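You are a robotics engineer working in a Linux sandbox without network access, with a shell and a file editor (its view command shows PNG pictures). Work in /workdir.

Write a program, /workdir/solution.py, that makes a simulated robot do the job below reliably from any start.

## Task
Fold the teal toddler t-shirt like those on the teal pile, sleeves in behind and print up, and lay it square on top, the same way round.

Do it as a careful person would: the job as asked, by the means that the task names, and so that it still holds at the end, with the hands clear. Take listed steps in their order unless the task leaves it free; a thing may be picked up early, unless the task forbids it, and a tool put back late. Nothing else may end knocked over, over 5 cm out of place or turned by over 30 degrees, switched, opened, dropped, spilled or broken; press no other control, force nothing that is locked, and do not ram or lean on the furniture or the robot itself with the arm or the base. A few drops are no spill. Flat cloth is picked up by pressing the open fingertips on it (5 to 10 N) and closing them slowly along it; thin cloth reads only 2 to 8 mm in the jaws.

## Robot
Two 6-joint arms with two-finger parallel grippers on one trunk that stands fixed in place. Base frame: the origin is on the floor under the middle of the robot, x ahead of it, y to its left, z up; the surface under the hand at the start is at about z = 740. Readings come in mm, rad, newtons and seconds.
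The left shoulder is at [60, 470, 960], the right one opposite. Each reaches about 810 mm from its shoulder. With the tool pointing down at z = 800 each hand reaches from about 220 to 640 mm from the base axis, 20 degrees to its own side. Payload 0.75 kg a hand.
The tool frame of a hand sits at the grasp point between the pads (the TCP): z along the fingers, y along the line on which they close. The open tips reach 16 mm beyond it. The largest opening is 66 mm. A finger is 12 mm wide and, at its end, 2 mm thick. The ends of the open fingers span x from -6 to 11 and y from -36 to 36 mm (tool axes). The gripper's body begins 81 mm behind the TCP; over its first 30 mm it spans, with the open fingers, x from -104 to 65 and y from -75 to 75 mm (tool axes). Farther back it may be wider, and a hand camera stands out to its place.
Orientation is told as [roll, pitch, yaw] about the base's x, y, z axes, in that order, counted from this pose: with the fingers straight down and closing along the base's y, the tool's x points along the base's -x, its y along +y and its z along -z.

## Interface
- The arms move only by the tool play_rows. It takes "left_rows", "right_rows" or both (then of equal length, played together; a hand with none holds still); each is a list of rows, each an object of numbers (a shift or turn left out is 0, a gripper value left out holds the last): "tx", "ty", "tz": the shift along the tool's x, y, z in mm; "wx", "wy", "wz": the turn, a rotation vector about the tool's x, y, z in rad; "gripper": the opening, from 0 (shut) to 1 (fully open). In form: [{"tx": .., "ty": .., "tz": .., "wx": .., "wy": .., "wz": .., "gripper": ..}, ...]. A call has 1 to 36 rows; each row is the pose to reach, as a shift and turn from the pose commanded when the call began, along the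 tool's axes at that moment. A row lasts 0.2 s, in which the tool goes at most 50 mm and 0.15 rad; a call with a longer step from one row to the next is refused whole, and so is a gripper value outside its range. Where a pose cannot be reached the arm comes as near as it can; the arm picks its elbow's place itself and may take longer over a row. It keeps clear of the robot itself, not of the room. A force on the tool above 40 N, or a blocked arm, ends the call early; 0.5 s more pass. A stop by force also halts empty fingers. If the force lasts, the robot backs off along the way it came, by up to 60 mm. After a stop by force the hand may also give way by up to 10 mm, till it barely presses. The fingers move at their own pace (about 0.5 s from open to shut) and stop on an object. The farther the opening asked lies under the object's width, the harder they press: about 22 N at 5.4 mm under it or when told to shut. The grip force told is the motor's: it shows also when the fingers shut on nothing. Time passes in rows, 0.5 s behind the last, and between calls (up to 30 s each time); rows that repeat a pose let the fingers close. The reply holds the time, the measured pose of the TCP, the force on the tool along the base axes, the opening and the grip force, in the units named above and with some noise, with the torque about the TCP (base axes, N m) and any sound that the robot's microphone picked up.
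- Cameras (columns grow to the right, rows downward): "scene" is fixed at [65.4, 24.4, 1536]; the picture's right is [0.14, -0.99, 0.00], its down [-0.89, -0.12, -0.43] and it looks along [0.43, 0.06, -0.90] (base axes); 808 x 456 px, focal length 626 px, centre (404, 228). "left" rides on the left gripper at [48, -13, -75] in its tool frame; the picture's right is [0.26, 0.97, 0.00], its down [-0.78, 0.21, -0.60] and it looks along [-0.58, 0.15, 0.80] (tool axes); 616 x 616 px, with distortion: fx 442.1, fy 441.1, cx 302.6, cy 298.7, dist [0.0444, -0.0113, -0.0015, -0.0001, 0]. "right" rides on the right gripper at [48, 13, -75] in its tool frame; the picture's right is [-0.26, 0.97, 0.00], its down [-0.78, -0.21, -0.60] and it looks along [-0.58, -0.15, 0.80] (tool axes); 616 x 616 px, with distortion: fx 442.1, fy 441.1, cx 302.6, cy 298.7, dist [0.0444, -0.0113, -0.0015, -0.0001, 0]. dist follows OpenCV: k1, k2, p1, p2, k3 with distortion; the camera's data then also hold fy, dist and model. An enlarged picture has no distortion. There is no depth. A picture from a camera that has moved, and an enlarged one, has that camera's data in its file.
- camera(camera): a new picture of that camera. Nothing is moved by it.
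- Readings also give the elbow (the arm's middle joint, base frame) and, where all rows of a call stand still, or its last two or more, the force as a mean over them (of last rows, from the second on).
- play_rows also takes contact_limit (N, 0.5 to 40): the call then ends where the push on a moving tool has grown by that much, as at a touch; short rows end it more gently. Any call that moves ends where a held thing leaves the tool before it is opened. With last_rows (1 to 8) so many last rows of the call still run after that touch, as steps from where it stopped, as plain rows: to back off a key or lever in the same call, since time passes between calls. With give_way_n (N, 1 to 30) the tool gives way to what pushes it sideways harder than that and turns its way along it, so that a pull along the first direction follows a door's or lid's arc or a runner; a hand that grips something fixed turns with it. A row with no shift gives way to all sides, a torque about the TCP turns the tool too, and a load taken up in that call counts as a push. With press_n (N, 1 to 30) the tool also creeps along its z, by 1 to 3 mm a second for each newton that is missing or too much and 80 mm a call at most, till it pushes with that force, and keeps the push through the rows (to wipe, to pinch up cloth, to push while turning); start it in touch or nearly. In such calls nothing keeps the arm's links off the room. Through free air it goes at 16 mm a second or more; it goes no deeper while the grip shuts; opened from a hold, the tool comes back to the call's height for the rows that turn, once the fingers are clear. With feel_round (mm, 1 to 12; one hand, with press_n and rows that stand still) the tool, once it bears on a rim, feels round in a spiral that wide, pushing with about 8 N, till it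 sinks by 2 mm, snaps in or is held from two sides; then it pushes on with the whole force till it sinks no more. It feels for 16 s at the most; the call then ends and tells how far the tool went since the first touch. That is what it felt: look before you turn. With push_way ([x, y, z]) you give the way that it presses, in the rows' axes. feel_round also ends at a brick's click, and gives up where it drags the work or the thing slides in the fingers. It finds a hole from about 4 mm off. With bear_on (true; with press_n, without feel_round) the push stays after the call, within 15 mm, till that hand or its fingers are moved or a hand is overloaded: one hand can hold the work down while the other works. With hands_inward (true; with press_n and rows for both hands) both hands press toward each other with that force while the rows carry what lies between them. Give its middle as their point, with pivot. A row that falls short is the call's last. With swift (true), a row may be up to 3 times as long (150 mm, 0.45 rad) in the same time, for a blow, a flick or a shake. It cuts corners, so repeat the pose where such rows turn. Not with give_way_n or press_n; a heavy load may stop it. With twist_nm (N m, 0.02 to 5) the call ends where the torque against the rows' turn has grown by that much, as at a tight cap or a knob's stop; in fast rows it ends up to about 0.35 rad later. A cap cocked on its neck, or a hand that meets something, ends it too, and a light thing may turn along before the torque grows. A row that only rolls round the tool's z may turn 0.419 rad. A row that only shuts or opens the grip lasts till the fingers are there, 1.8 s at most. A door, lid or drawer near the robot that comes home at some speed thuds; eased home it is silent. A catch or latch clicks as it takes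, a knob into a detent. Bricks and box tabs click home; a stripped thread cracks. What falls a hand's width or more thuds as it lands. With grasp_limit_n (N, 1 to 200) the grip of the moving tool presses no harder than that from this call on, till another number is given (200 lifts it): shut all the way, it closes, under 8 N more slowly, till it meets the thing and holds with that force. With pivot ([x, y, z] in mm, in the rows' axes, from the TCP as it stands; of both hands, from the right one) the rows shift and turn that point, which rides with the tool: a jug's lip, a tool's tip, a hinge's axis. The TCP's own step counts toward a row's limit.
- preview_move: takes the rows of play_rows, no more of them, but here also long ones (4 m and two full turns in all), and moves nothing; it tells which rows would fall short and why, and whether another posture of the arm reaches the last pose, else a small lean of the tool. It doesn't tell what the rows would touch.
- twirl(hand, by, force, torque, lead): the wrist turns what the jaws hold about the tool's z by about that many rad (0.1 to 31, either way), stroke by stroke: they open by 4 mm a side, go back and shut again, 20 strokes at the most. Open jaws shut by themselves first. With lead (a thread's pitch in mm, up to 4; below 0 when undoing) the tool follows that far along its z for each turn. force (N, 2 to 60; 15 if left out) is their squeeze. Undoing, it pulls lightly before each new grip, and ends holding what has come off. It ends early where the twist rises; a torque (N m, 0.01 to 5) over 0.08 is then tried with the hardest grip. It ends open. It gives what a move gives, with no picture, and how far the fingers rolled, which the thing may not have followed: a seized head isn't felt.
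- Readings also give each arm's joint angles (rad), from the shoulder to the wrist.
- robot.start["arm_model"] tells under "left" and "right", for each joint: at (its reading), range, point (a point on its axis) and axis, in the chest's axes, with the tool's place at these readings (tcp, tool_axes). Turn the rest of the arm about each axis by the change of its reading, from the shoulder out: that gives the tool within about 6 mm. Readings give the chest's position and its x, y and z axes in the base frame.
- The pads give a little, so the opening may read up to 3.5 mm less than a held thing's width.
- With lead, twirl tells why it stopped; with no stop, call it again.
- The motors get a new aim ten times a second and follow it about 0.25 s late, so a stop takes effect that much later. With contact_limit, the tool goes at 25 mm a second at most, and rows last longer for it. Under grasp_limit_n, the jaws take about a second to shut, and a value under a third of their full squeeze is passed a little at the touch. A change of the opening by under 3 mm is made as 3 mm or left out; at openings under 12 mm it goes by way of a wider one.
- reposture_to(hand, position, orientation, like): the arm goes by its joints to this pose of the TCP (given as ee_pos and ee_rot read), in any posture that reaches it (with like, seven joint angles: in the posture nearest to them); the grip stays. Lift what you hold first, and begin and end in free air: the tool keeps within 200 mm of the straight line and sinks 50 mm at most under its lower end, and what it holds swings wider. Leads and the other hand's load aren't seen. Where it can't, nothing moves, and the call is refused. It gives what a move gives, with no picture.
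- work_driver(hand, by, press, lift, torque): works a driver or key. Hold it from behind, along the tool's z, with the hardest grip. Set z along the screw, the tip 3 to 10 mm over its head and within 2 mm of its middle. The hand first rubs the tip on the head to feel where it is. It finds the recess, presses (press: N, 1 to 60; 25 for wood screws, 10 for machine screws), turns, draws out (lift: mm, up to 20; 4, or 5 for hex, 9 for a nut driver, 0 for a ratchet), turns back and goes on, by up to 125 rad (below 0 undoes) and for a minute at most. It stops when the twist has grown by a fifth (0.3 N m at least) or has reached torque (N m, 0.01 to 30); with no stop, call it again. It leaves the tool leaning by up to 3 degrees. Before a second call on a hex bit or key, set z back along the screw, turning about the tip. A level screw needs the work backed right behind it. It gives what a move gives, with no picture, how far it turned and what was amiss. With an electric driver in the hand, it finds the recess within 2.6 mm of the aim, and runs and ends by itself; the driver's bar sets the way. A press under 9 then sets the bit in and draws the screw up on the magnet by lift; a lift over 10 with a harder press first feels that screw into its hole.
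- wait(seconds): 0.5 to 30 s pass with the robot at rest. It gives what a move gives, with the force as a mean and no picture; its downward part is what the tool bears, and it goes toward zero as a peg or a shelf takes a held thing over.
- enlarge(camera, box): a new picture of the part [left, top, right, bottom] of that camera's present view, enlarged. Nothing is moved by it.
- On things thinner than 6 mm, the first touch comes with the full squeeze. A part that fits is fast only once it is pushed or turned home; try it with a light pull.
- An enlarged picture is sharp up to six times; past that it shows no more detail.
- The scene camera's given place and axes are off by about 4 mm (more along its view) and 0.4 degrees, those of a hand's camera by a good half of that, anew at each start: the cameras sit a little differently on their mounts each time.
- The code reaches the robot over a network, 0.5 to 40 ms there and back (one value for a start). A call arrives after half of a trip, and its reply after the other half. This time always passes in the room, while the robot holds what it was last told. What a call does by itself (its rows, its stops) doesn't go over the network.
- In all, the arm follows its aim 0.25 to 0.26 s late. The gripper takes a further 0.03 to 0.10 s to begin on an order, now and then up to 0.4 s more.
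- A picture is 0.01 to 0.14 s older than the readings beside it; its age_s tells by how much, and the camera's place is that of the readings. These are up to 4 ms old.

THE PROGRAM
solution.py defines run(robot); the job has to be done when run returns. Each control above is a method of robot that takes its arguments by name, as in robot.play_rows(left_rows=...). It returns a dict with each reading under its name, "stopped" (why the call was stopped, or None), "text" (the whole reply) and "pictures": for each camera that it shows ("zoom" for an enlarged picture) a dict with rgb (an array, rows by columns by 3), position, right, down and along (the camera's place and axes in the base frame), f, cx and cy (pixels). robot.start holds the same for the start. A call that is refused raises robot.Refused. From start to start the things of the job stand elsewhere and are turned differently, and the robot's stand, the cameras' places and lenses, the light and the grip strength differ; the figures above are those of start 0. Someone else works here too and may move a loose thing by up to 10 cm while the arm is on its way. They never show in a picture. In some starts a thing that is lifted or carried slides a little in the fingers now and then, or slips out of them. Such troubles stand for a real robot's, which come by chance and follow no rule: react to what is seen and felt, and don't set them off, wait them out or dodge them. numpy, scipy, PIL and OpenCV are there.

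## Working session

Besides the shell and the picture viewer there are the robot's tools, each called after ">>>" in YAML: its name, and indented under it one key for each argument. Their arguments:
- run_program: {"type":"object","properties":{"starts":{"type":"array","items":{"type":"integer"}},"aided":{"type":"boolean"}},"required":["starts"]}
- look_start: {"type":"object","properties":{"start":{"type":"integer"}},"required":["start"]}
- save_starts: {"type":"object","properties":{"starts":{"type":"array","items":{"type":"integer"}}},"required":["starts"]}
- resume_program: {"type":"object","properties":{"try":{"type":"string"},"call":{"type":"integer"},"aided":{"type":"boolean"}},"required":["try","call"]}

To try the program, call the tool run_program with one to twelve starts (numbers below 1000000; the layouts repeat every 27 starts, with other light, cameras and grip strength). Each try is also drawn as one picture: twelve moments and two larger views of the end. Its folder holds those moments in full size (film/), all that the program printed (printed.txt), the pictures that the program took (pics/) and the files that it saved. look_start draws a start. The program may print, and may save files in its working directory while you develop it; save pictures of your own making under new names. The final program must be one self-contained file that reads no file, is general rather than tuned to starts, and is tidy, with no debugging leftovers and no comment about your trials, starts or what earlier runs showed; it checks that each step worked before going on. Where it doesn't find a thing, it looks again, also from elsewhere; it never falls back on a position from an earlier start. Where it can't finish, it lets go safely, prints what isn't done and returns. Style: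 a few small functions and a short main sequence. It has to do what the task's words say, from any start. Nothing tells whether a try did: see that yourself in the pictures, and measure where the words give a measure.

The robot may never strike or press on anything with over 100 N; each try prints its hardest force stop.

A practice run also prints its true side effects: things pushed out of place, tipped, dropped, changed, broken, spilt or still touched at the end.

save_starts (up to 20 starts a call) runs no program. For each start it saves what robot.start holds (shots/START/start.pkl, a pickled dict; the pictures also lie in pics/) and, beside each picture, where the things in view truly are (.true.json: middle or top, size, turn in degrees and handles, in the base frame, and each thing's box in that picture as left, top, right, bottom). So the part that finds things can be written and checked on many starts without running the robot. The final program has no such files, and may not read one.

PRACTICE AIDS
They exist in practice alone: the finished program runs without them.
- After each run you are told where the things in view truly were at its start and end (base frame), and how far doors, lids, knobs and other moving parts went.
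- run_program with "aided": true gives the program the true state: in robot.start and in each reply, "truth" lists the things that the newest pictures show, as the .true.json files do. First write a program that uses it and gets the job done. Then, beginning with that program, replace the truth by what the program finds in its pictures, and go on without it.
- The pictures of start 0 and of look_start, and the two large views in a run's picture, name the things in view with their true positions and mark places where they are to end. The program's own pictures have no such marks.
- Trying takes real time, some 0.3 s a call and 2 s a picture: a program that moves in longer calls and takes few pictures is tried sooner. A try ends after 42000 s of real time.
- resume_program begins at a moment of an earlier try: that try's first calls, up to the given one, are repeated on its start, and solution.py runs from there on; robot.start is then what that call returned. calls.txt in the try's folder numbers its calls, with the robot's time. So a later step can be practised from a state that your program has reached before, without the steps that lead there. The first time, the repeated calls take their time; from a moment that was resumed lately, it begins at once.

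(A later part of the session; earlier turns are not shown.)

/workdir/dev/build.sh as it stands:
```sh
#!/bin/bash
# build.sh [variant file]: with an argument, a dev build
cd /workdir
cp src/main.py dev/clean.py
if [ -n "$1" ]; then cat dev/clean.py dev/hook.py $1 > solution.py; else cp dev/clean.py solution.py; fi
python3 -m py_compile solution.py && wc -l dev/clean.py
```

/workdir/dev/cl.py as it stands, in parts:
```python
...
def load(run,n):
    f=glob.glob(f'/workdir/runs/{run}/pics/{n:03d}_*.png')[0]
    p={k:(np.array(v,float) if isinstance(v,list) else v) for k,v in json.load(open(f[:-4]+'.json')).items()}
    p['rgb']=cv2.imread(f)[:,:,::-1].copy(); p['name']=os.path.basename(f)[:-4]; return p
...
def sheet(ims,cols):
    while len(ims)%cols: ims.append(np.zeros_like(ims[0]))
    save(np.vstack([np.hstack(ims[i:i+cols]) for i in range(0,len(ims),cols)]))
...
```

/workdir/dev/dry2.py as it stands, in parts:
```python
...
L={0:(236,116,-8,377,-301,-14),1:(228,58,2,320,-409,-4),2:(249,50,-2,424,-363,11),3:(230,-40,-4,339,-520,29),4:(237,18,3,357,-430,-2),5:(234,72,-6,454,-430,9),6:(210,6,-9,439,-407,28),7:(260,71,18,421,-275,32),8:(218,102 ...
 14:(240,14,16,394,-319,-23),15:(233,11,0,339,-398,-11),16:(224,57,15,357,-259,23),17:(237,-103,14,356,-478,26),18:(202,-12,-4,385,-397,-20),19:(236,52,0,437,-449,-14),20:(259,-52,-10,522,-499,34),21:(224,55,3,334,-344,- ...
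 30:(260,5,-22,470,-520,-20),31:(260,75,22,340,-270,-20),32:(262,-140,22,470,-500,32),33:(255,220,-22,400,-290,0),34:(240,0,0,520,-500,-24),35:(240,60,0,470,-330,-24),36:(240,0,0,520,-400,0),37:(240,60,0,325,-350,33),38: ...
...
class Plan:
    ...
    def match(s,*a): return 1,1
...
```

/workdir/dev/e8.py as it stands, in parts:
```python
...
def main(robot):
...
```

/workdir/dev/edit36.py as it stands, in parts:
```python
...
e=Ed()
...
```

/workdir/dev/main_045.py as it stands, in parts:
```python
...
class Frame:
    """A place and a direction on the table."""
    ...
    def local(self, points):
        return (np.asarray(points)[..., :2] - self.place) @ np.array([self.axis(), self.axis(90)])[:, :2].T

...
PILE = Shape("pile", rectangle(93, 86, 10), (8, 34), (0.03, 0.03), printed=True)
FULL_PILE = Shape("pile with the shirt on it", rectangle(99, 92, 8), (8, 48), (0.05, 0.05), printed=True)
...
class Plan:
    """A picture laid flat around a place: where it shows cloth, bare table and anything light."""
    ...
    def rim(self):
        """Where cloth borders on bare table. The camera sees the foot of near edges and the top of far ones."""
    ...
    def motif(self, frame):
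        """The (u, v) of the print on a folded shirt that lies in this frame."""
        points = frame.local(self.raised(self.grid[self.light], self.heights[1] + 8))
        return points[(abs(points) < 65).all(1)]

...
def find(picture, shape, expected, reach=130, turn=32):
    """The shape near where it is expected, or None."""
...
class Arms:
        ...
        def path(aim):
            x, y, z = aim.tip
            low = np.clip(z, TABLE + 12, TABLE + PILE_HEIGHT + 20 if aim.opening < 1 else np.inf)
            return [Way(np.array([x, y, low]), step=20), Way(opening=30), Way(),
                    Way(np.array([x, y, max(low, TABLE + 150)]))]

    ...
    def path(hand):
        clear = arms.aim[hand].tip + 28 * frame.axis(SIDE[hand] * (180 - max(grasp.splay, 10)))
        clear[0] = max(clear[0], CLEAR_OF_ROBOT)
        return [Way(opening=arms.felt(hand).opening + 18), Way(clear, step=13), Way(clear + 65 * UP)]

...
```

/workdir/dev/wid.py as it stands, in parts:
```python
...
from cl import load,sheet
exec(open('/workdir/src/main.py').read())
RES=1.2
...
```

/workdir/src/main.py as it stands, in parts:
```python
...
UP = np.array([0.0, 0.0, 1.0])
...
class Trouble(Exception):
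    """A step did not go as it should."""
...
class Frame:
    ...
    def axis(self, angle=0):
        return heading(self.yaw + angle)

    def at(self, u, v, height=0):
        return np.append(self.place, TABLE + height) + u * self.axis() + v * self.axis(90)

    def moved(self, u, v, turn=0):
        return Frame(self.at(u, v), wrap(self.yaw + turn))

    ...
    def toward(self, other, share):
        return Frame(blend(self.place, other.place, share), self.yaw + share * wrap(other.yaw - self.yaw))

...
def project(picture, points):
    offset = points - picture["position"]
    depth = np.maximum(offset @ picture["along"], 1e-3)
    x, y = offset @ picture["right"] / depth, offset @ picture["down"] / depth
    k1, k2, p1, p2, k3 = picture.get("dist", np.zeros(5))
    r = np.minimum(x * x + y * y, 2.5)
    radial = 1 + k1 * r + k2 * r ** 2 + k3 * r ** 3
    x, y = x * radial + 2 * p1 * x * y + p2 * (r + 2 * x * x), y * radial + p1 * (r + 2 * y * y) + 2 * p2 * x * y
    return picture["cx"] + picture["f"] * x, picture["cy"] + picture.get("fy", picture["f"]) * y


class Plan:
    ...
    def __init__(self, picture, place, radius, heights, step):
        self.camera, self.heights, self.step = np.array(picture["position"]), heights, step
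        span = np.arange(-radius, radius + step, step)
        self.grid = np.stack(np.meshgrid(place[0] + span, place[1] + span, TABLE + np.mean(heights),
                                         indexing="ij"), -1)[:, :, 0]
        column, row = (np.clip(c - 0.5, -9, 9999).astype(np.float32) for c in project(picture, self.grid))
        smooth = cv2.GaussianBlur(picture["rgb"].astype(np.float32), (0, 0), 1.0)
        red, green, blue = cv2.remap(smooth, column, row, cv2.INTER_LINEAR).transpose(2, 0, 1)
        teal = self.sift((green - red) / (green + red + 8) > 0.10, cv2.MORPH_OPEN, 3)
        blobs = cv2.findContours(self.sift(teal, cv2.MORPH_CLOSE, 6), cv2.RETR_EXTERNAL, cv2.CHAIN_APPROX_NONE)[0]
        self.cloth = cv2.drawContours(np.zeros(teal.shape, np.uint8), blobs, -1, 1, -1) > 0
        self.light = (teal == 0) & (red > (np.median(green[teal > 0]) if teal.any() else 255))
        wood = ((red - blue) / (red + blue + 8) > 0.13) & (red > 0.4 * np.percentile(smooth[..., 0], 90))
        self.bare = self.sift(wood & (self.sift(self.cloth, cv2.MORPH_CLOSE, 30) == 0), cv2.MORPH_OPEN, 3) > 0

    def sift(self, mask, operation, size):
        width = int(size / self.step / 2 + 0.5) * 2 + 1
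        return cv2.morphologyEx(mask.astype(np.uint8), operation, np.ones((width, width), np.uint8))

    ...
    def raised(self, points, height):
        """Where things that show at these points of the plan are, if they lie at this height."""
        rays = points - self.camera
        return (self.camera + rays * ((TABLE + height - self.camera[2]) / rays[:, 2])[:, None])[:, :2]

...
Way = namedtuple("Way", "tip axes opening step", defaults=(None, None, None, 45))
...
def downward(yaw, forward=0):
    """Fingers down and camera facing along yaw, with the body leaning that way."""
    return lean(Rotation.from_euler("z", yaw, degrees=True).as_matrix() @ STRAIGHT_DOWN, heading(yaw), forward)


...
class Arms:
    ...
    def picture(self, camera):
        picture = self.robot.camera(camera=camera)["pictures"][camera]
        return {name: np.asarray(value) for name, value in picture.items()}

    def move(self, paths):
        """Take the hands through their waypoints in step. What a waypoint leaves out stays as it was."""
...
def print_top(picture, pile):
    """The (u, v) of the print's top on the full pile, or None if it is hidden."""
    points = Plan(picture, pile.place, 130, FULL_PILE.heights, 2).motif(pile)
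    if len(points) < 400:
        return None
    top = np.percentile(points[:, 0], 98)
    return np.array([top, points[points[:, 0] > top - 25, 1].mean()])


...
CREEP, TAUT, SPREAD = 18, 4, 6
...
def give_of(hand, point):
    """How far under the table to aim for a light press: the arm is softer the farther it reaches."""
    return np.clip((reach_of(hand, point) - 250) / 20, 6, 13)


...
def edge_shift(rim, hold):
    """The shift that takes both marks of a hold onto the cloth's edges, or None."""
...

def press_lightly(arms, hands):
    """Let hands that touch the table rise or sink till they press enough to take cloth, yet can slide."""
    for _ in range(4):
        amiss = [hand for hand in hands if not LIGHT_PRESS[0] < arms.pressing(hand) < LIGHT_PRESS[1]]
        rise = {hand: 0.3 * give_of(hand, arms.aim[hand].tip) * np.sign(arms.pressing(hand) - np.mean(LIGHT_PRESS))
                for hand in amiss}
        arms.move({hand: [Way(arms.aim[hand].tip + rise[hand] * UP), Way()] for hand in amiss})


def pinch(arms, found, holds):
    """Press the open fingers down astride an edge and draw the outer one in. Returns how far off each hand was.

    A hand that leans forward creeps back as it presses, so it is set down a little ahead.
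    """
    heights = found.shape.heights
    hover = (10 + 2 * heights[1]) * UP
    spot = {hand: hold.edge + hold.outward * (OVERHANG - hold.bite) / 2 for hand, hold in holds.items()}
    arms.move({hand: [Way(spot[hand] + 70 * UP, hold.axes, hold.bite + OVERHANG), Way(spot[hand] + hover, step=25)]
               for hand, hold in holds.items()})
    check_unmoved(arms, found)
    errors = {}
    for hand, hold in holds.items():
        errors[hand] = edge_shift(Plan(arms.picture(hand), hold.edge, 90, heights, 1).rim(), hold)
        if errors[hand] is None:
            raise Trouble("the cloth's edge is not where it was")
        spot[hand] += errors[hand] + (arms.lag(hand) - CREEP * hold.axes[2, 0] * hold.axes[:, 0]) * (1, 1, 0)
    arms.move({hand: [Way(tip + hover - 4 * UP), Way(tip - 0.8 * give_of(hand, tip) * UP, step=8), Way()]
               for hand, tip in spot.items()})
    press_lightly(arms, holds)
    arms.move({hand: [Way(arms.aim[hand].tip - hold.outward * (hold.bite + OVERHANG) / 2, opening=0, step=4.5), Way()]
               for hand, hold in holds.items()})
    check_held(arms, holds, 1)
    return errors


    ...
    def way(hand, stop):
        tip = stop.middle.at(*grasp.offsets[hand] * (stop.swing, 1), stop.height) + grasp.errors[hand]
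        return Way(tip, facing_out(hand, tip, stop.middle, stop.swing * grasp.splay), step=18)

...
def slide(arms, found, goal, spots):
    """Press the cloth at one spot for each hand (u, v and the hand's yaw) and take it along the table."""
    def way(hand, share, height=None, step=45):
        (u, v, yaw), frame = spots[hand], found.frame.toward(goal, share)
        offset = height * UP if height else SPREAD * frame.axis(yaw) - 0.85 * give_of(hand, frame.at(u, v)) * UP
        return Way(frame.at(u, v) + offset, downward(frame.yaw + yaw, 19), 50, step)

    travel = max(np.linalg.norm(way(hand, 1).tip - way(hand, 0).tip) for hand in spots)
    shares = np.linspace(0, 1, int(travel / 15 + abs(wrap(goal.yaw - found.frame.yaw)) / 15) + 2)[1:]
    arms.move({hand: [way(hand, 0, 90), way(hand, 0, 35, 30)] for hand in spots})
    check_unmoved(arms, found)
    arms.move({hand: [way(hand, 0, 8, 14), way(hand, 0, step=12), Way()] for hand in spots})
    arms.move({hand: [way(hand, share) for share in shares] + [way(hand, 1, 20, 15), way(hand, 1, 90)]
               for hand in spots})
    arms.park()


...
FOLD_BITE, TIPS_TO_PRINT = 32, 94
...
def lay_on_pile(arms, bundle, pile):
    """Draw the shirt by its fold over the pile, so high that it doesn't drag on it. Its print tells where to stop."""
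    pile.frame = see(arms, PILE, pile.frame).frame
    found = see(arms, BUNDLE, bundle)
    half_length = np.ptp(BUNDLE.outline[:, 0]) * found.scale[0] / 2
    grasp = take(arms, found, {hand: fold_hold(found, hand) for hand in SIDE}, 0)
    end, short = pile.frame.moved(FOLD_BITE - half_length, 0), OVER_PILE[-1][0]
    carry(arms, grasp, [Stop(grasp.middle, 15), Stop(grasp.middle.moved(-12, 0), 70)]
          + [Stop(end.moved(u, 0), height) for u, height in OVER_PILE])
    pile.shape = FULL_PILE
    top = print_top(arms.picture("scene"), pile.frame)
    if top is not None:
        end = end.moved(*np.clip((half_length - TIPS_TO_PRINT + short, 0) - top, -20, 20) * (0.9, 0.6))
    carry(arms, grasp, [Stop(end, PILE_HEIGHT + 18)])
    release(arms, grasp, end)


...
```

View /workdir/m.png

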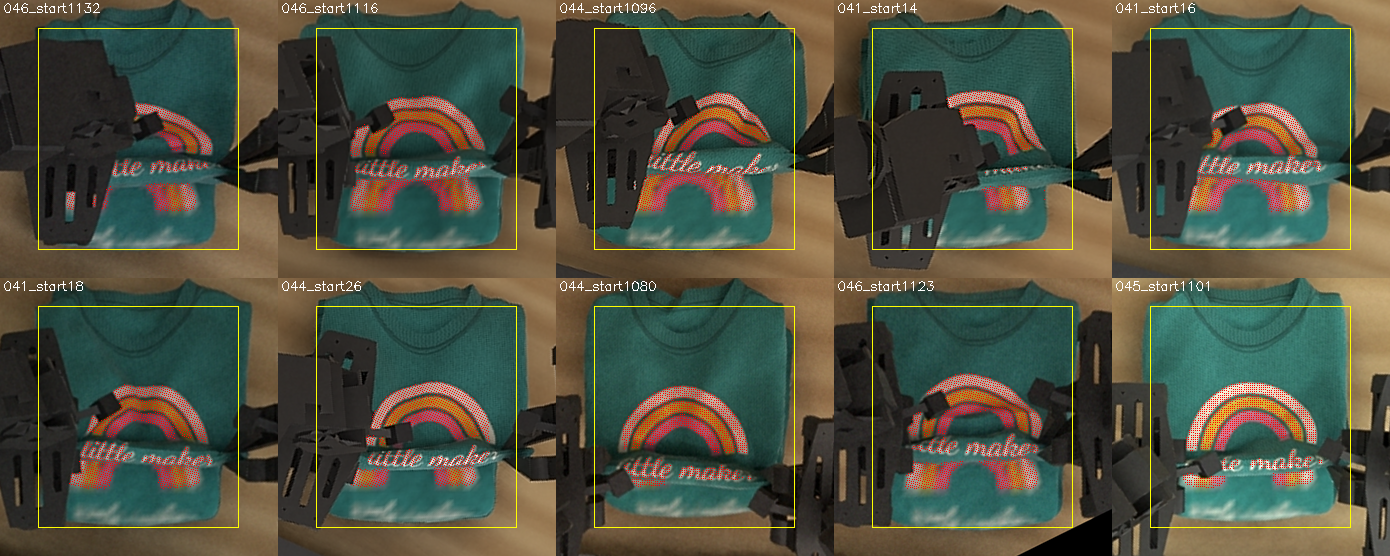

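```bash
cd /workdir && cat > /tmp/d.py <<'E'
import sys,glob,os,pickle; sys.path.insert(0,'/workdir/dev')
from cl import load
exec(open('/workdir/dev/main_045.py').read())
o=pickle.load(open('/tmp/lat.pkl','rb')); P=[]
for r in o:
    run=r[0]; d='/workdir/runs/'+run; fs=sorted(os.path.basename(f) for f in glob.glob(d+'/pics/*.png'))
    sc=[int(f[:3]) for f in fs if 'scene' in f]; l=[int(f[:3]) for f in fs if 'left' in f][-1]
    b=load(run,[n for n in sc if n<l][-2]); h=load(run,[n for n in sc if n>l][0]); fr=find(b,PILE,Frame((330,-30),5)).frame
    pl=Plan(h,fr.place,130,FULL_PILE.heights,2); P.append((pl.motif(fr),fr.local(pl.rim().points)))
pickle.dump(P,open('/tmp/lat2.pkl','wb'))
E
python3 /tmp/d.py; cat > /tmp/e.py <<'E'
import pickle,numpy as np
o=pickle.load(open('/tmp/lat.pkl','rb')); P=pickle.load(open('/tmp/lat2.pkl','rb'))
air=np.array([r[2][1] for r in o]); mid=np.array([np.nanmean(r[4]) for r in o]); p0=np.nan_to_num([r[1][2] for r in o])
raw=mid-0.6*np.clip(-air,-20,20)
def circ(q,R):
    top=np.percentile(q[:,0],98); q=q[q[:,0]>top-32]; vs=np.arange(-30,31)
    # the middle from which the farthest points are nearest
    return vs[np.argmin([np.percentile(np.hypot(q[:,0]-(top-R),q[:,1]-v),97) for v in vs])]
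def band(q,w):
    top=np.percentile(q[:,0],98); return q[q[:,0]>top-w,1].mean()
def ext(q,w):
    top=np.percentile(q[:,0],98); return np.percentile(q[q[:,0]>top-w,1],[2,98]).mean()
def rimm(r):
    m=(r[:,0]>55)&(r[:,0]<100)&(abs(r[:,1])>65); l,k=r[m&(r[:,1]>0),1],r[m&(r[:,1]<0),1]
    return (np.median(l)+np.median(k))/2 if len(l)>4 and len(k)>4 else 0
E={'air':air}
for R in 45,60: E['circ%d'%R]=np.array([circ(q,R) for q,_ in P])
for w in 4,8,14: E['band%d'%w]=np.array([band(q,w) for q,_ in P])
for w in 8,20,30: E['ext%d'%w]=np.array([ext(q,w) for q,_ in P])
E['rim']=np.array([rimm(r) for _,r in P])
for n,x in E.items():
  s=n
  for X in [x],[x,p0],[np.clip(x,-8,8)]:
    A=np.c_[np.ones(len(x)),np.array(X).T]; w=np.linalg.lstsq(A,raw,rcond=None)[0]; e=raw-A@w; s+=f' | {w.round(2)} sd {e.std():.2f} max {abs(e).max():.1f}'
  print(s)
E
python3 /tmp/e.py
```

```text
air | [-0.11  0.25] sd 4.66 max 10.6 | [ 0.01  0.27 -0.09] sd 4.65 max 10.6 | [0.1  0.46] sd 4.46 max 12.0
circ45 | [-0.08  0.4 ] sd 4.40 max 9.6 | [ 0.21  0.48 -0.22] sd 4.31 max 11.3 | [-0.05  0.53] sd 4.32 max 10.0
circ60 | [-0.22  0.4 ] sd 4.32 max 8.6 | [ 0.29  0.56 -0.39] sd 4.09 max 9.7 | [-0.25  0.52] sd 4.29 max 8.6
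band4 | [-0.43  0.33] sd 4.46 max 9.4 | [-0.06  0.45 -0.33] sd 4.30 max 9.1 | [-0.38  0.45] sd 4.45 max 9.6
band8 | [-0.36  0.34] sd 4.49 max 9.7 | [-0.    0.44 -0.29] sd 4.36 max 9.6 | [-0.32  0.47] sd 4.42 max 10.1
band14 | [-0.27  0.3 ] sd 4.55 max 10.2 | [-0.03  0.36 -0.19] sd 4.49 max 10.2 | [-0.24  0.46] sd 4.45 max 11.0
ext8 | [-0.34  0.35] sd 4.48 max 9.8 | [-0.05  0.44 -0.25] sd 4.38 max 10.4 | [-0.35  0.51] sd 4.33 max 10.4
ext20 | [-0.02  0.27] sd 4.60 max 11.1 | [ 0.22  0.32 -0.16] sd 4.56 max 11.2 | [0.14 0.48] sd 4.42 max 12.0
ext30 | [-0.   0.3] sd 4.56 max 11.3 | [ 0.1   0.31 -0.08] sd 4.55 max 11.9 | [0.28 0.55] sd 4.27 max 8.7
rim | [-0.66  0.79] sd 4.34 max 12.5 | [-0.69  0.79  0.05] sd 4.33 max 12.5 | [-0.67  0.81] sd 4.36 max 12.5
```

```bash
cd /workdir && python3 - <<'E'
p='src/main.py'
s=open(p).read()
def rep(a,b):
    global s
    assert s.count(a)==1,a
    s=s.replace(a,b)
rep('''        teal = self.sift((green - red) / (green + red + 8) > 0.10, cv2.MORPH_OPEN, 3)
        blobs = cv2.findContours(self.sift(teal, cv2.MORPH_CLOSE, 6), cv2.RETR_EXTERNAL, cv2.CHAIN_APPROX_NONE)[0]
        self.cloth = cv2.drawContours(np.zeros(teal.shape, np.uint8), blobs, -1, 1, -1) > 0
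''','''        tinted = (green - red) / (green + red + 8) > 0.10
        teal = self.sift(tinted, cv2.MORPH_OPEN, 3)
        with_lettering = self.sift(tinted & self.sift(teal, cv2.MORPH_DILATE, 40), cv2.MORPH_CLOSE, 6)
        blobs = cv2.findContours(with_lettering, cv2.RETR_EXTERNAL, cv2.CHAIN_APPROX_NONE)[0]
        self.cloth = self.sift(cv2.drawContours(np.zeros_like(teal), blobs, -1, 1, -1), cv2.MORPH_OPEN, 3) > 0
''')
rep('points[points[:, 0] > top - 25, 1].mean()','points[points[:, 0] > top - 8, 1].mean()')
rep('''        end = end.moved(*np.clip((half_length - TIPS_TO_PRINT + short, 0) - top, -20, 20) * (0.9, 0.6))
''','''        miss = (half_length - TIPS_TO_PRINT + short, 0) - top
        end = end.moved(*np.clip(miss * (0.9, 0.45), (-18, -4), (18, 4)))
''')
open(p,'w').write(s)
E
cat > dev/cmpmask.py <<'E'
import sys,glob,os,pickle; sys.path.insert(0,'/workdir/dev')
from cl import load,sheet
import numpy as np,cv2
from scipy.spatial import cKDTree as T
from multiprocessing import Pool
O={};N={}; exec(open('/workdir/dev/main_045.py').read(),O); exec(open('/workdir/src/main.py').read(),N)
def one(f):
    run=f.split('/')[3]; n=int(os.path.basename(f)[:3]); p=load(run,n)
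    if p['position'][2]>900: return None
    d=-0.0*p['right']+0.73*p['down']+0.8*p['along']; c=p['position']+p['along']*(745-p['position'][2])/p['along'][2]
    a,b=[M['Plan'](p,c,70,(4,8),1) for M in (O,N)]; ra,rb=a.rim().points,b.rim().points
    if len(ra)==0 or len(rb)==0: return (f,99,99,None)
    new=(T(ra).query(rb)[0]>3).sum(); gone=(T(rb).query(ra)[0]>3).sum(); ims=[]
    for pl,r in (a,ra),(b,rb):
        u,v=O['project'](p,pl.grid); im=cv2.remap(p['rgb'],u.astype(np.float32),v.astype(np.float32),1).copy()
        im=np.clip(im*1.3,0,255).astype(np.uint8)
        for q in r: i,j=np.clip(np.rint(q-c[:2]+70).astype(int),0,140); im[i,j]=(255,0,0)
        ims.append(im[::-1,::-1])
    im=cv2.resize(np.hstack(ims),None,fx=1.4,fy=1.4,interpolation=cv2.INTER_NEAREST); cv2.putText(im,f'{run[9:]} {n} +{new} -{gone}',(2,10),0,.38,(255,255,0))
    return f,new,gone,im
fs=[f for R in ('041','044','045','046') for h in('left','right') for f in glob.glob(f'/workdir/runs/{R}_start*/pics/*_{h}.png')]
with Pool(4) as P: res=[r for r in P.map(one,fs) if r]
res.sort(key=lambda r:-(r[1]+r[2])); print(len(res),[int(r[1]+r[2]) for r in res[:70]])
sheet([r[3] for r in res if r[3] is not None][:24],4)
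E
python3 dev/cmpmask.py
```

```text
380 [85, 58, 55, 55, 52, 51, 50, 50, 48, 44, 43, 43, 42, 41, 40, 40, 37, 35, 35, 34, 34, 32, 32, 32, 31, 31, 29, 29, 29, 27, 27, 26, 26, 26, 25, 25, 24, 22, 21, 21, 20, 19, 18, 18, 18, 17, 17, 16, 16, 15, 15, 15, 15, 14, 14, 14, 13, 13, 13, 12, 12, 12, 11, 9, 9, 7, 7, 5, 5, 5]
```

View /workdir/m.png

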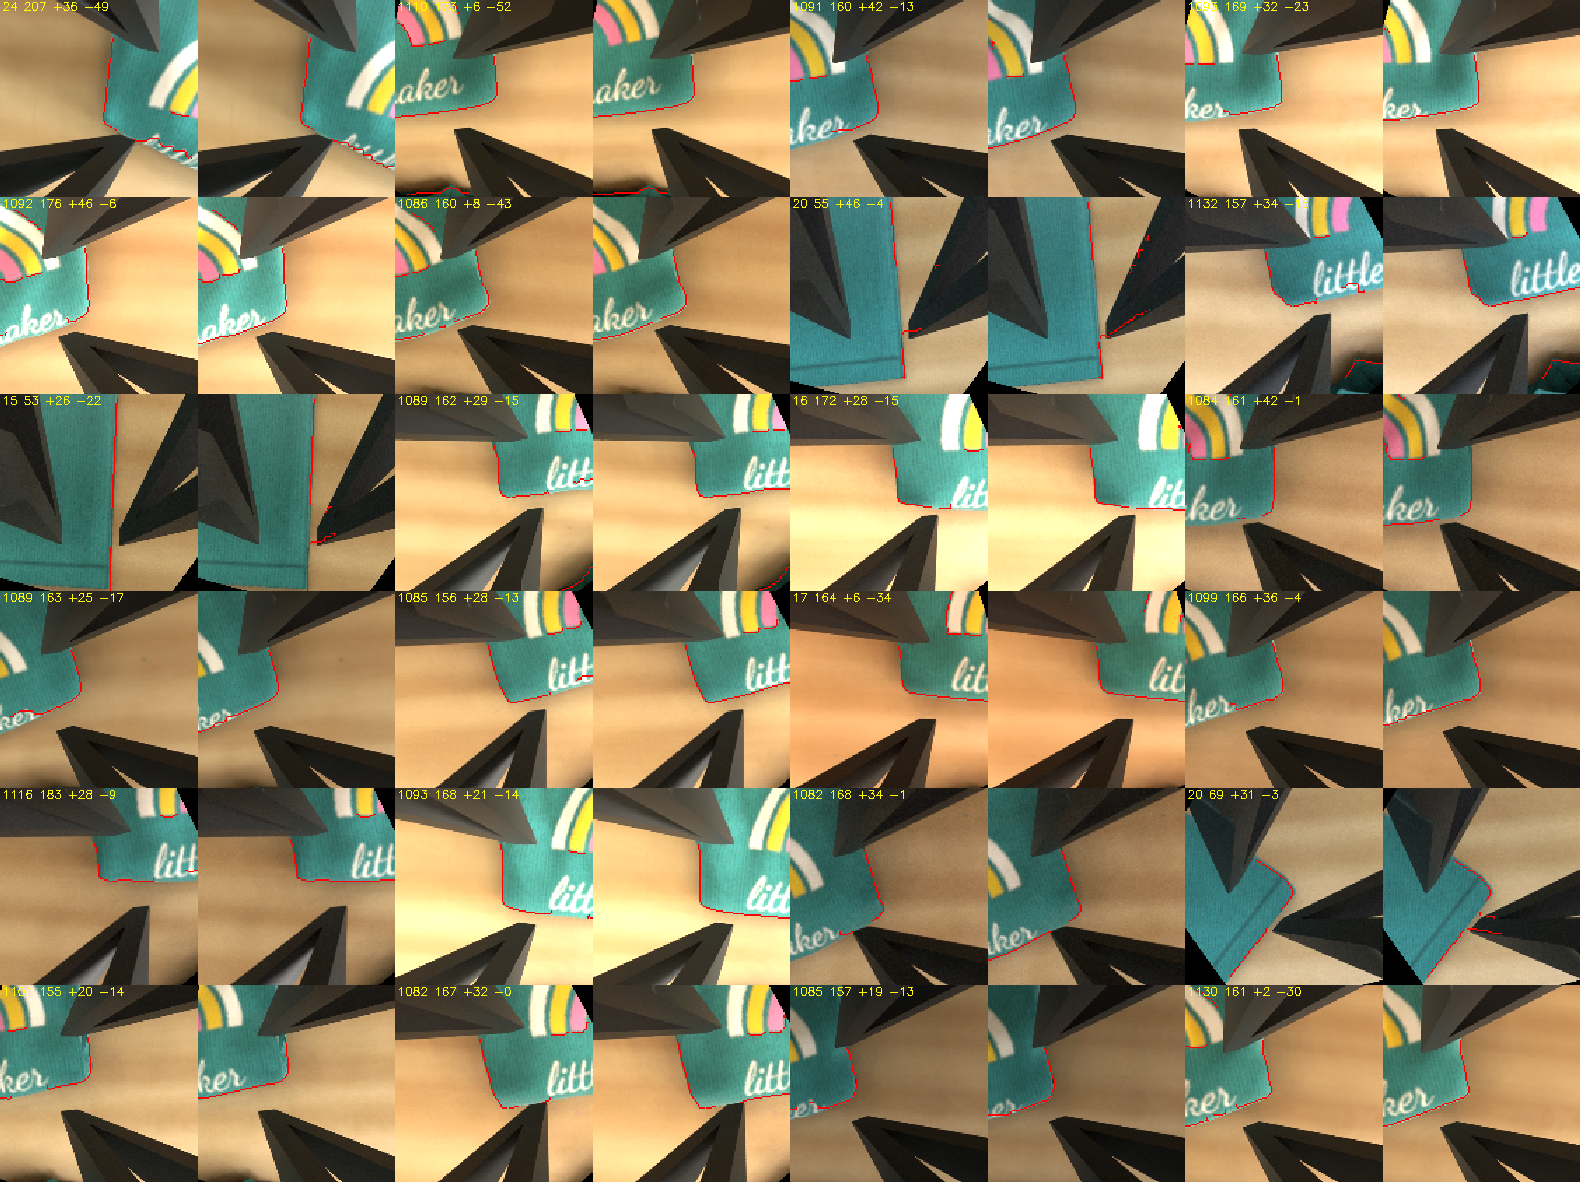

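```bash
cd /workdir && python3 - <<'E'
p='src/main.py'
s=open(p).read()
def rep(a,b):
    global s
    assert s.count(a)==1,a
    s=s.replace(a,b)
rep('''        with_lettering = self.sift(tinted & self.sift(teal, cv2.MORPH_DILATE, 40), cv2.MORPH_CLOSE, 6)
        blobs = cv2.findContours(with_lettering, cv2.RETR_EXTERNAL, cv2.CHAIN_APPROX_NONE)[0]
''','''        shade = np.median(green[teal > 0]) if teal.any() else 255
        with_lettering = self.sift(teal | tinted & (green > 0.65 * shade), cv2.MORPH_CLOSE, 6)
        blobs = cv2.findContours(with_lettering, cv2.RETR_EXTERNAL, cv2.CHAIN_APPROX_NONE)[0]
''')
rep('''(red > (np.median(green[teal > 0]) if teal.any() else 255))''','(red > shade)')
rep('''    arms.move({hand: [way(hand, share) for share in shares] + [way(hand, 1, 20, 15), way(hand, 1, 90)]
''','''    press_lightly(arms, spots)
    rise = {hand: arms.aim[hand].tip - way(hand, 0).tip for hand in spots}
    arms.move({hand: [raised(way(hand, share), rise[hand]) for share in shares] + [way(hand, 1, 20, 15), way(hand, 1, 90)]
''')
open(p,'w').write(s)
E
python3 dev/cmpmask.py; python3 -c "
import cv2; im=cv2.imread('m.png'); cv2.imwrite('m.png',im[:790])"; grep -h "press_lightly" runs/043*/log.txt | grep -v push_pile | awk '{print $3}' | sort | uniq -c; grep -h -B1 -A3 "fold_in_half.pinch.press_lightly" runs/043_start4[12]/log.txt | cut -c1-200 | grep -v "pic\|snap" | head -12
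```

```text
380 [85, 55, 55, 52, 52, 51, 50, 49, 44, 43, 43, 42, 41, 40, 40, 39, 37, 35, 35, 34, 32, 32, 32, 31, 29, 29, 27, 26, 26, 26, 25, 25, 24, 23, 22, 21, 20, 18, 18, 18, 18, 17, 17, 16, 15, 15, 14, 14, 14, 13, 13, 13, 12, 11, 9, 9, 7, 7, 5, 5, 4, 4, 2, 2, 1, 1, 0, 0, 0, 0]
     31 fold_in.pinch.press_lightly
      3 fold_in_half.pinch.press_lightly
     11 lay_on_pile.pinch.press_lightly
```

View /workdir/m.png

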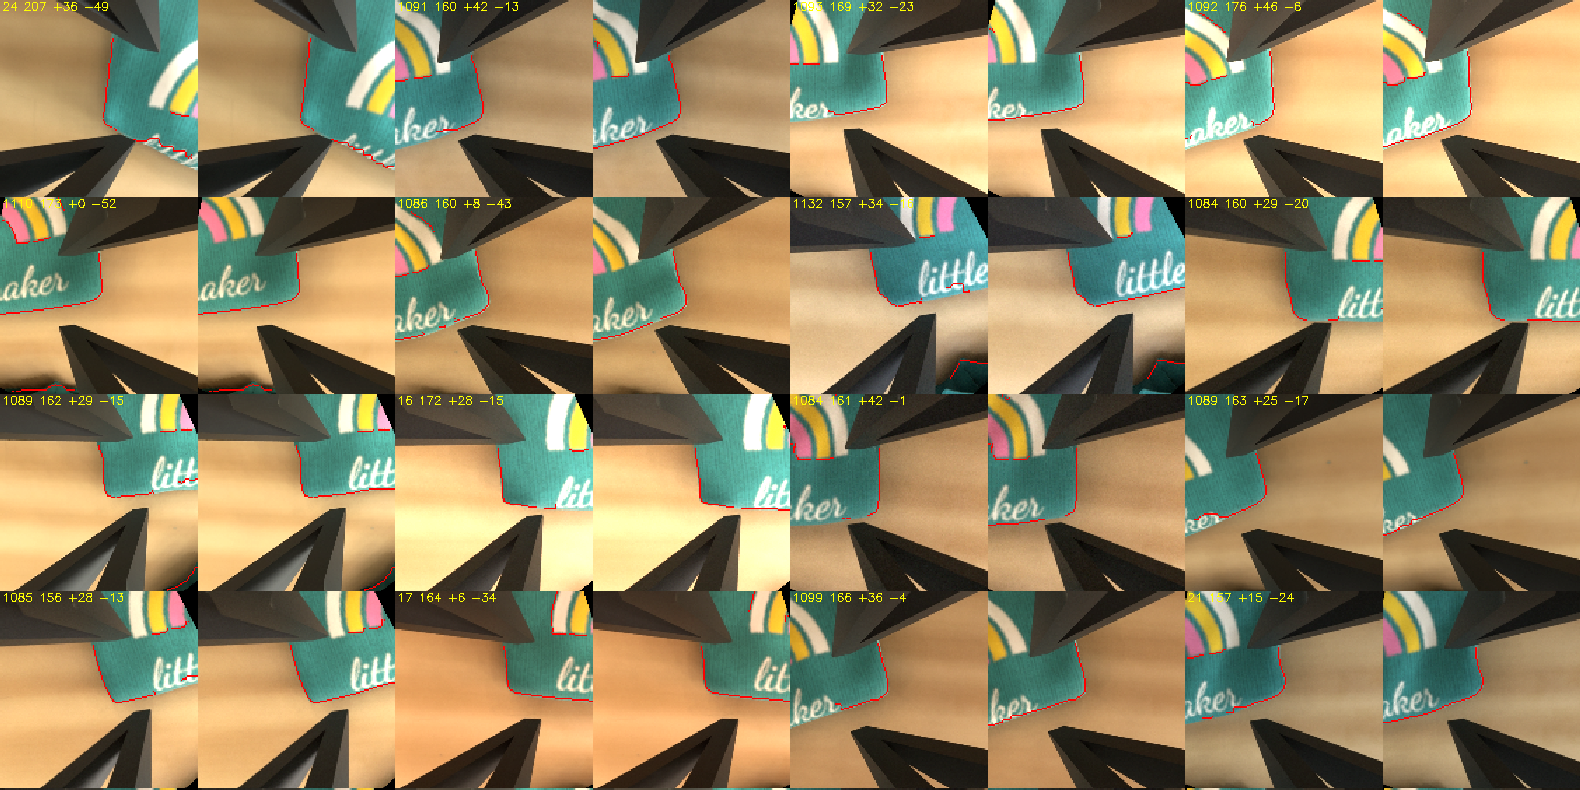

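```bash
cd /workdir && cat > /tmp/f.py <<'E'
import re,glob,numpy as np
SH={'L':(60,470),'R':(60,-470)}
free=[];net=[];sh=[]
for f in sorted(g for a in '036 037 038 039 040 043'.split() for g in glob.glob(f'/workdir/runs/{a}_start*/log.txt')):
    last={}
    for l in open(f):
        m=re.match(r'#\d+ t=\S+ (\S*)',l)
        if not m: continue
        for h,p,e,F in re.findall(r'([LR]) \[([^\]]*)\] e=\[([^\]]*)\] F=\[([^\]]*)\]',l):
            p,e,F=(np.array(x.split(),float) for x in (p,e,F))
            if m[1].endswith('slide'):
                if p[2]==775: last[h]=(F[2],e[2]); free.append((F[2],e[2]))
                elif p[2]<740: net.append((F[2],F[2]-last[h][0],e[2]-last[h][1],'centre' in m[1]))
            if m[1]=='fold_in_half.pinch' and p[2]<740: sh.append((np.linalg.norm(F),*F,np.hypot(*(p[:2]-SH[h]))))
q=[0,1,5,25,50,75,95,100]; free=np.array(free); net=np.array(net); sh=np.array(sh)
print('free F',np.percentile(free[:,0],q),'lag',np.percentile(free[:,1],q))
for c in 1,0:
    n=net[net[:,3]==c]; print('centre' if c else 'other','net F',np.percentile(n[:,1],q),'net lag',np.percentile(n[:,2],q)); print('   net when F>10',np.percentile(n[n[:,0]>10,1],q))
print('shoulder |F|',np.percentile(sh[:,0],q).round()); print(sh[np.argsort(-sh[:,0])[:5]].round())
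E
python3 /tmp/f.py
```

```text
free F [1. 2. 3. 3. 4. 4. 5. 6.] lag [-2.  2.  4.  6.  7.  8. 10. 14.]
centre net F [-1.   -0.13  1.    4.    7.   10.   13.   16.  ] net lag [-4.   -2.    0.    3.    7.   10.25 14.   17.  ]
   net when F>10 [ 5.   6.6  7.   8.  10.  11.  14.  16. ]
other net F [ 0.  1.  3.  7. 10. 13. 16. 20.] net lag [-2.  0.  3.  7. 11. 14. 19. 25.]
   net when F>10 [ 6.  6.  7.  9. 11. 14. 17. 20.]
shoulder |F| [ 4.  6. 10. 17. 21. 24. 30. 39.]
[[ 39. -26.  21.  21. 668.]
 [ 36. -23.  18.  21. 668.]
 [ 34. -24. -15.  18. 645.]
 [ 33. -24.  16.  16. 665.]
 [ 32. -21. -16.  18. 640.]]
```

```bash
cd /workdir && python3 - <<'E'
p='src/main.py'
s=open(p).read()
def rep(a,b):
    global s
    assert s.count(a)==1,a
    s=s.replace(a,b)
rep('''    def way(hand, share, height=None, step=45):
        (u, v, yaw), frame = spots[hand], found.frame.toward(goal, share)
        offset = height * UP if height else SPREAD * frame.axis(yaw) - 0.85 * give_of(hand, frame.at(u, v)) * UP
        return Way(frame.at(u, v) + offset, downward(frame.yaw + yaw, 19), 50, step)
''','''    def way(hand, share, height=None, step=45, deeper=0):
        (u, v, yaw), frame = spots[hand], found.frame.toward(goal, share)
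        depth = 0.85 * give_of(hand, frame.at(u, v)) + deeper
        offset = height * UP if height else SPREAD * frame.axis(yaw) - depth * UP
        return Way(frame.at(u, v) + offset, downward(frame.yaw + yaw, 19), 50, step)

    def stroke(hand):
        deeper = (way(hand, 0).tip - arms.aim[hand].tip)[2]
        return [way(hand, share, deeper=deeper) for share in shares] + [way(hand, 1, 20, 15), way(hand, 1, 90)]
''')
rep('''    rise = {hand: arms.aim[hand].tip - way(hand, 0).tip for hand in spots}
    arms.move({hand: [raised(way(hand, share), rise[hand]) for share in shares] + [way(hand, 1, 20, 15), way(hand, 1, 90)]
               for hand in spots})
''','''    arms.move({hand: stroke(hand) for hand in spots})
''')
rep('''        errors[hand] = edge_shift(Plan(arms.picture(hand), hold.edge, 90, heights, 1).rim(), hold)
        if errors[hand] is None:
            raise Trouble("the cloth's edge is not where it was")
''','''        errors[hand] = hand_error(arms, hand, hold, heights)
''')
rep('''def press_lightly(arms, hands):''','''def hand_error(arms, hand, hold, heights):
    """How far off a hovering hand sees its hold. If the edge doesn't show, it looks from higher and farther out."""
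    def look():
        return edge_shift(Plan(arms.picture(hand), hold.edge, 90, heights, 1).rim(), hold)

    error, hover = look(), arms.aim[hand]
    if error is None:
        arms.move({hand: [Way(hover.tip + 18 * hold.outward + 30 * UP), Way()]})
        error = look()
        arms.move({hand: [hover]})
    if error is None:
        raise Trouble("the cloth's edge is not where it was")
    return error


def press_lightly(arms, hands):''')
open(p,'w').write(s)
E
dev/build.sh; awk 'length>120' src/main.py; python3 -m pyflakes src/main.py 2>&1 | head; diff dev/main_045.py src/main.py; python3 dev/dry2.py ONLY=7; python3 /tmp/a.py
cat > dev/cmpfind.py <<'E'
"""old against new find() on the pictures of clean runs"""
import sys,glob,os; sys.path.insert(0,'/workdir/dev')
from cl import load
import numpy as np
from multiprocessing import Pool
O={};N={}; exec(open('/workdir/dev/main_045.py').read(),O); exec(open('/workdir/src/main.py').read(),N)
def one(d):
    run=os.path.basename(d); fs=sorted(os.path.basename(f) for f in glob.glob(d+'/pics/*.png'))
    sc=[int(f[:3]) for f in fs if 'scene' in f]; L=[int(f[:3]) for f in fs if 'left' in f]; Rr=[int(f[:3]) for f in fs if 'right' in f]; l=L[-1]
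    out=[]
    try: jobs=[('FLAT',sc[1],(520,50,0),(200,40)),('PILE',Rr[1],(430,-400,0),(200,48)),('PILE',Rr[2],(400,-400,0),(200,48)),('STRIP',[n for n in sc if n<L[-2]][-2],(495,0,0),()),('BUNDLE',[n for n in sc if n>L[-2]][1],(320,0,180),(200,44)),('BUNDLE',[n for n in sc if n<l][-2],(580,0,5),()),('PILE',[n for n in sc if n<l][-2],(330,-30,5),()),('FULL_PILE',[n for n in sc if n>l][1],(330,-30,5),()),('FULL_PILE',Rr[-1],(400,-400,5),(200,48))]
    except IndexError: return out
    for k,(s,n,e,a) in enumerate(jobs):
        p=load(run,n); f,g=[M['find'](p,M[s],M['Frame'](e,e[2]),*a) for M in (O,N)]
        if bool(f)!=bool(g): print('DIFF',run,n,s,bool(f),bool(g))
        elif f: out.append((k,*f.frame.local(g.frame.place),g.frame.yaw-f.frame.yaw,*(100*(g.scale-f.scale)),100*(g.agreement-f.agreement)))
    return out
with Pool(4) as P: r=np.array(sum(P.map(one,[d for R in('044','045','046') for d in glob.glob(f'/workdir/runs/{R}_start*')]),[]))
np.set_printoptions(suppress=True)
for k in range(9): a=r[r[:,0]==k,1:]; print(k,len(a),'mean',a.mean(0).round(1),'max',abs(a).max(0).round(1))
E
python3 dev/cmpfind.py
```

```text
937 dev/clean.py
python3.13: No module named pyflakes
135,138c135,141
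<         teal = self.sift((green - red) / (green + red + 8) > 0.10, cv2.MORPH_OPEN, 3)
<         blobs = cv2.findContours(self.sift(teal, cv2.MORPH_CLOSE, 6), cv2.RETR_EXTERNAL, cv2.CHAIN_APPROX_NONE)[0]
<         self.cloth = cv2.drawContours(np.zeros(teal.shape, np.uint8), blobs, -1, 1, -1) > 0
<         self.light = (teal == 0) & (red > (np.median(green[teal > 0]) if teal.any() else 255))
---
>         tinted = (green - red) / (green + red + 8) > 0.10
>         teal = self.sift(tinted, cv2.MORPH_OPEN, 3)
>         shade = np.median(green[teal > 0]) if teal.any() else 255
>         with_lettering = self.sift(teal | tinted & (green > 0.65 * shade), cv2.MORPH_CLOSE, 6)
>         blobs = cv2.findContours(with_lettering, cv2.RETR_EXTERNAL, cv2.CHAIN_APPROX_NONE)[0]
>         self.cloth = self.sift(cv2.drawContours(np.zeros_like(teal), blobs, -1, 1, -1), cv2.MORPH_OPEN, 3) > 0
>         self.light = (teal == 0) & (red > shade)
439c442
<     return np.array([top, points[points[:, 0] > top - 25, 1].mean()])
---
>     return np.array([top, points[points[:, 0] > top - 8, 1].mean()])
484a488,502
> def hand_error(arms, hand, hold, heights):
>     """How far off a hovering hand sees its hold. If the edge doesn't show, it looks from higher and farther out."""
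>     def look():
>         return edge_shift(Plan(arms.picture(hand), hold.edge, 90, heights, 1).rim(), hold)
> 
>     error, hover = look(), arms.aim[hand]
>     if error is None:
>         arms.move({hand: [Way(hover.tip + 18 * hold.outward + 30 * UP), Way()]})
>         error = look()
>         arms.move({hand: [hover]})
>     if error is None:
>         raise Trouble("the cloth's edge is not where it was")
>     return error
> 
> 
507,509c525
<         errors[hand] = edge_shift(Plan(arms.picture(hand), hold.edge, 90, heights, 1).rim(), hold)
<         if errors[hand] is None:
<             raise Trouble("the cloth's edge is not where it was")
---
>         errors[hand] = hand_error(arms, hand, hold, heights)
560c576
<     def way(hand, share, height=None, step=45):
---
>     def way(hand, share, height=None, step=45, deeper=0):
562c578,579
<         offset = height * UP if height else SPREAD * frame.axis(yaw) - 0.85 * give_of(hand, frame.at(u, v)) * UP
---
>         depth = 0.85 * give_of(hand, frame.at(u, v)) + deeper
>         offset = height * UP if height else SPREAD * frame.axis(yaw) - depth * UP
564a582,585
>     def stroke(hand):
>         deeper = (way(hand, 0).tip - arms.aim[hand].tip)[2]
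>         return [way(hand, share, deeper=deeper) for share in shares] + [way(hand, 1, 20, 15), way(hand, 1, 90)]
> 
570,571c591,592
<     arms.move({hand: [way(hand, share) for share in shares] + [way(hand, 1, 20, 15), way(hand, 1, 90)]
<                for hand in spots})
---
>     press_lightly(arms, spots)
>     arms.move({hand: stroke(hand) for hand in spots})
879c900,901
<         end = end.moved(*np.clip((half_length - TIPS_TO_PRINT + short, 0) - top, -20, 20) * (0.9, 0.6))
---
>         miss = (half_length - TIPS_TO_PRINT + short, 0) - top
>         end = end.moved(*np.clip(miss * (0.9, 0.45), (-18, -4), (18, 4)))
7 280 {'left plate': (6.8, '114lay_on_pile.release')}
[614.2866594    2.04965255] 12.569840833896816 [0.97254674 1.01054348] 0.9980237154150198
left [510.91630728  46.66830691 740.        ] [-0.55943595 -7.75008834  0.        ] 150
right [543.15972162 -77.69128932 740.        ] [ 3.21696599  1.87470261 -0.        ] 131
0 34 mean [-0. -0. -0. -0.  0. -0.] max [0.  0.  0.  0.  0.  0.3]
1 34 mean [-0.4  0.   0.1  0.2 -0.   0. ] max [3.3 0.1 0.7 0.9 0.3 0.3]
2 34 mean [-0.6 -0.   0.4  0.6  0.   0. ] max [1.  3.2 1.3 0.9 3.1 0.4]
3 33 mean [0. 0. 0. 0. 0. 0.] max [0.2 0.2 0.1 0.1 0.2 0. ]
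4 34 mean [ 0.1 -0.  -0.  -0.1  0.  -0. ] max [1.  0.2 0.5 0.9 0.2 0.5]
5 32 mean [-0.  0. -0.  0.  0. -0.] max [1.1 0.1 0.3 0.6 0.1 0.4]
6 34 mean [-0.2  0.   0.1  0.2  0.   0. ] max [0.6 0.2 0.8 0.5 0.2 0. ]
7 34 mean [ 0.1 -0.  -0.  -0.1  0.   0. ] max [1.1 0.3 0.8 0.8 0.2 0. ]
8 34 mean [-0.5  0.2  0.3  0.5  0.1  0. ] max [1.7 1.5 1.6 1.6 0.9 1. ]
```

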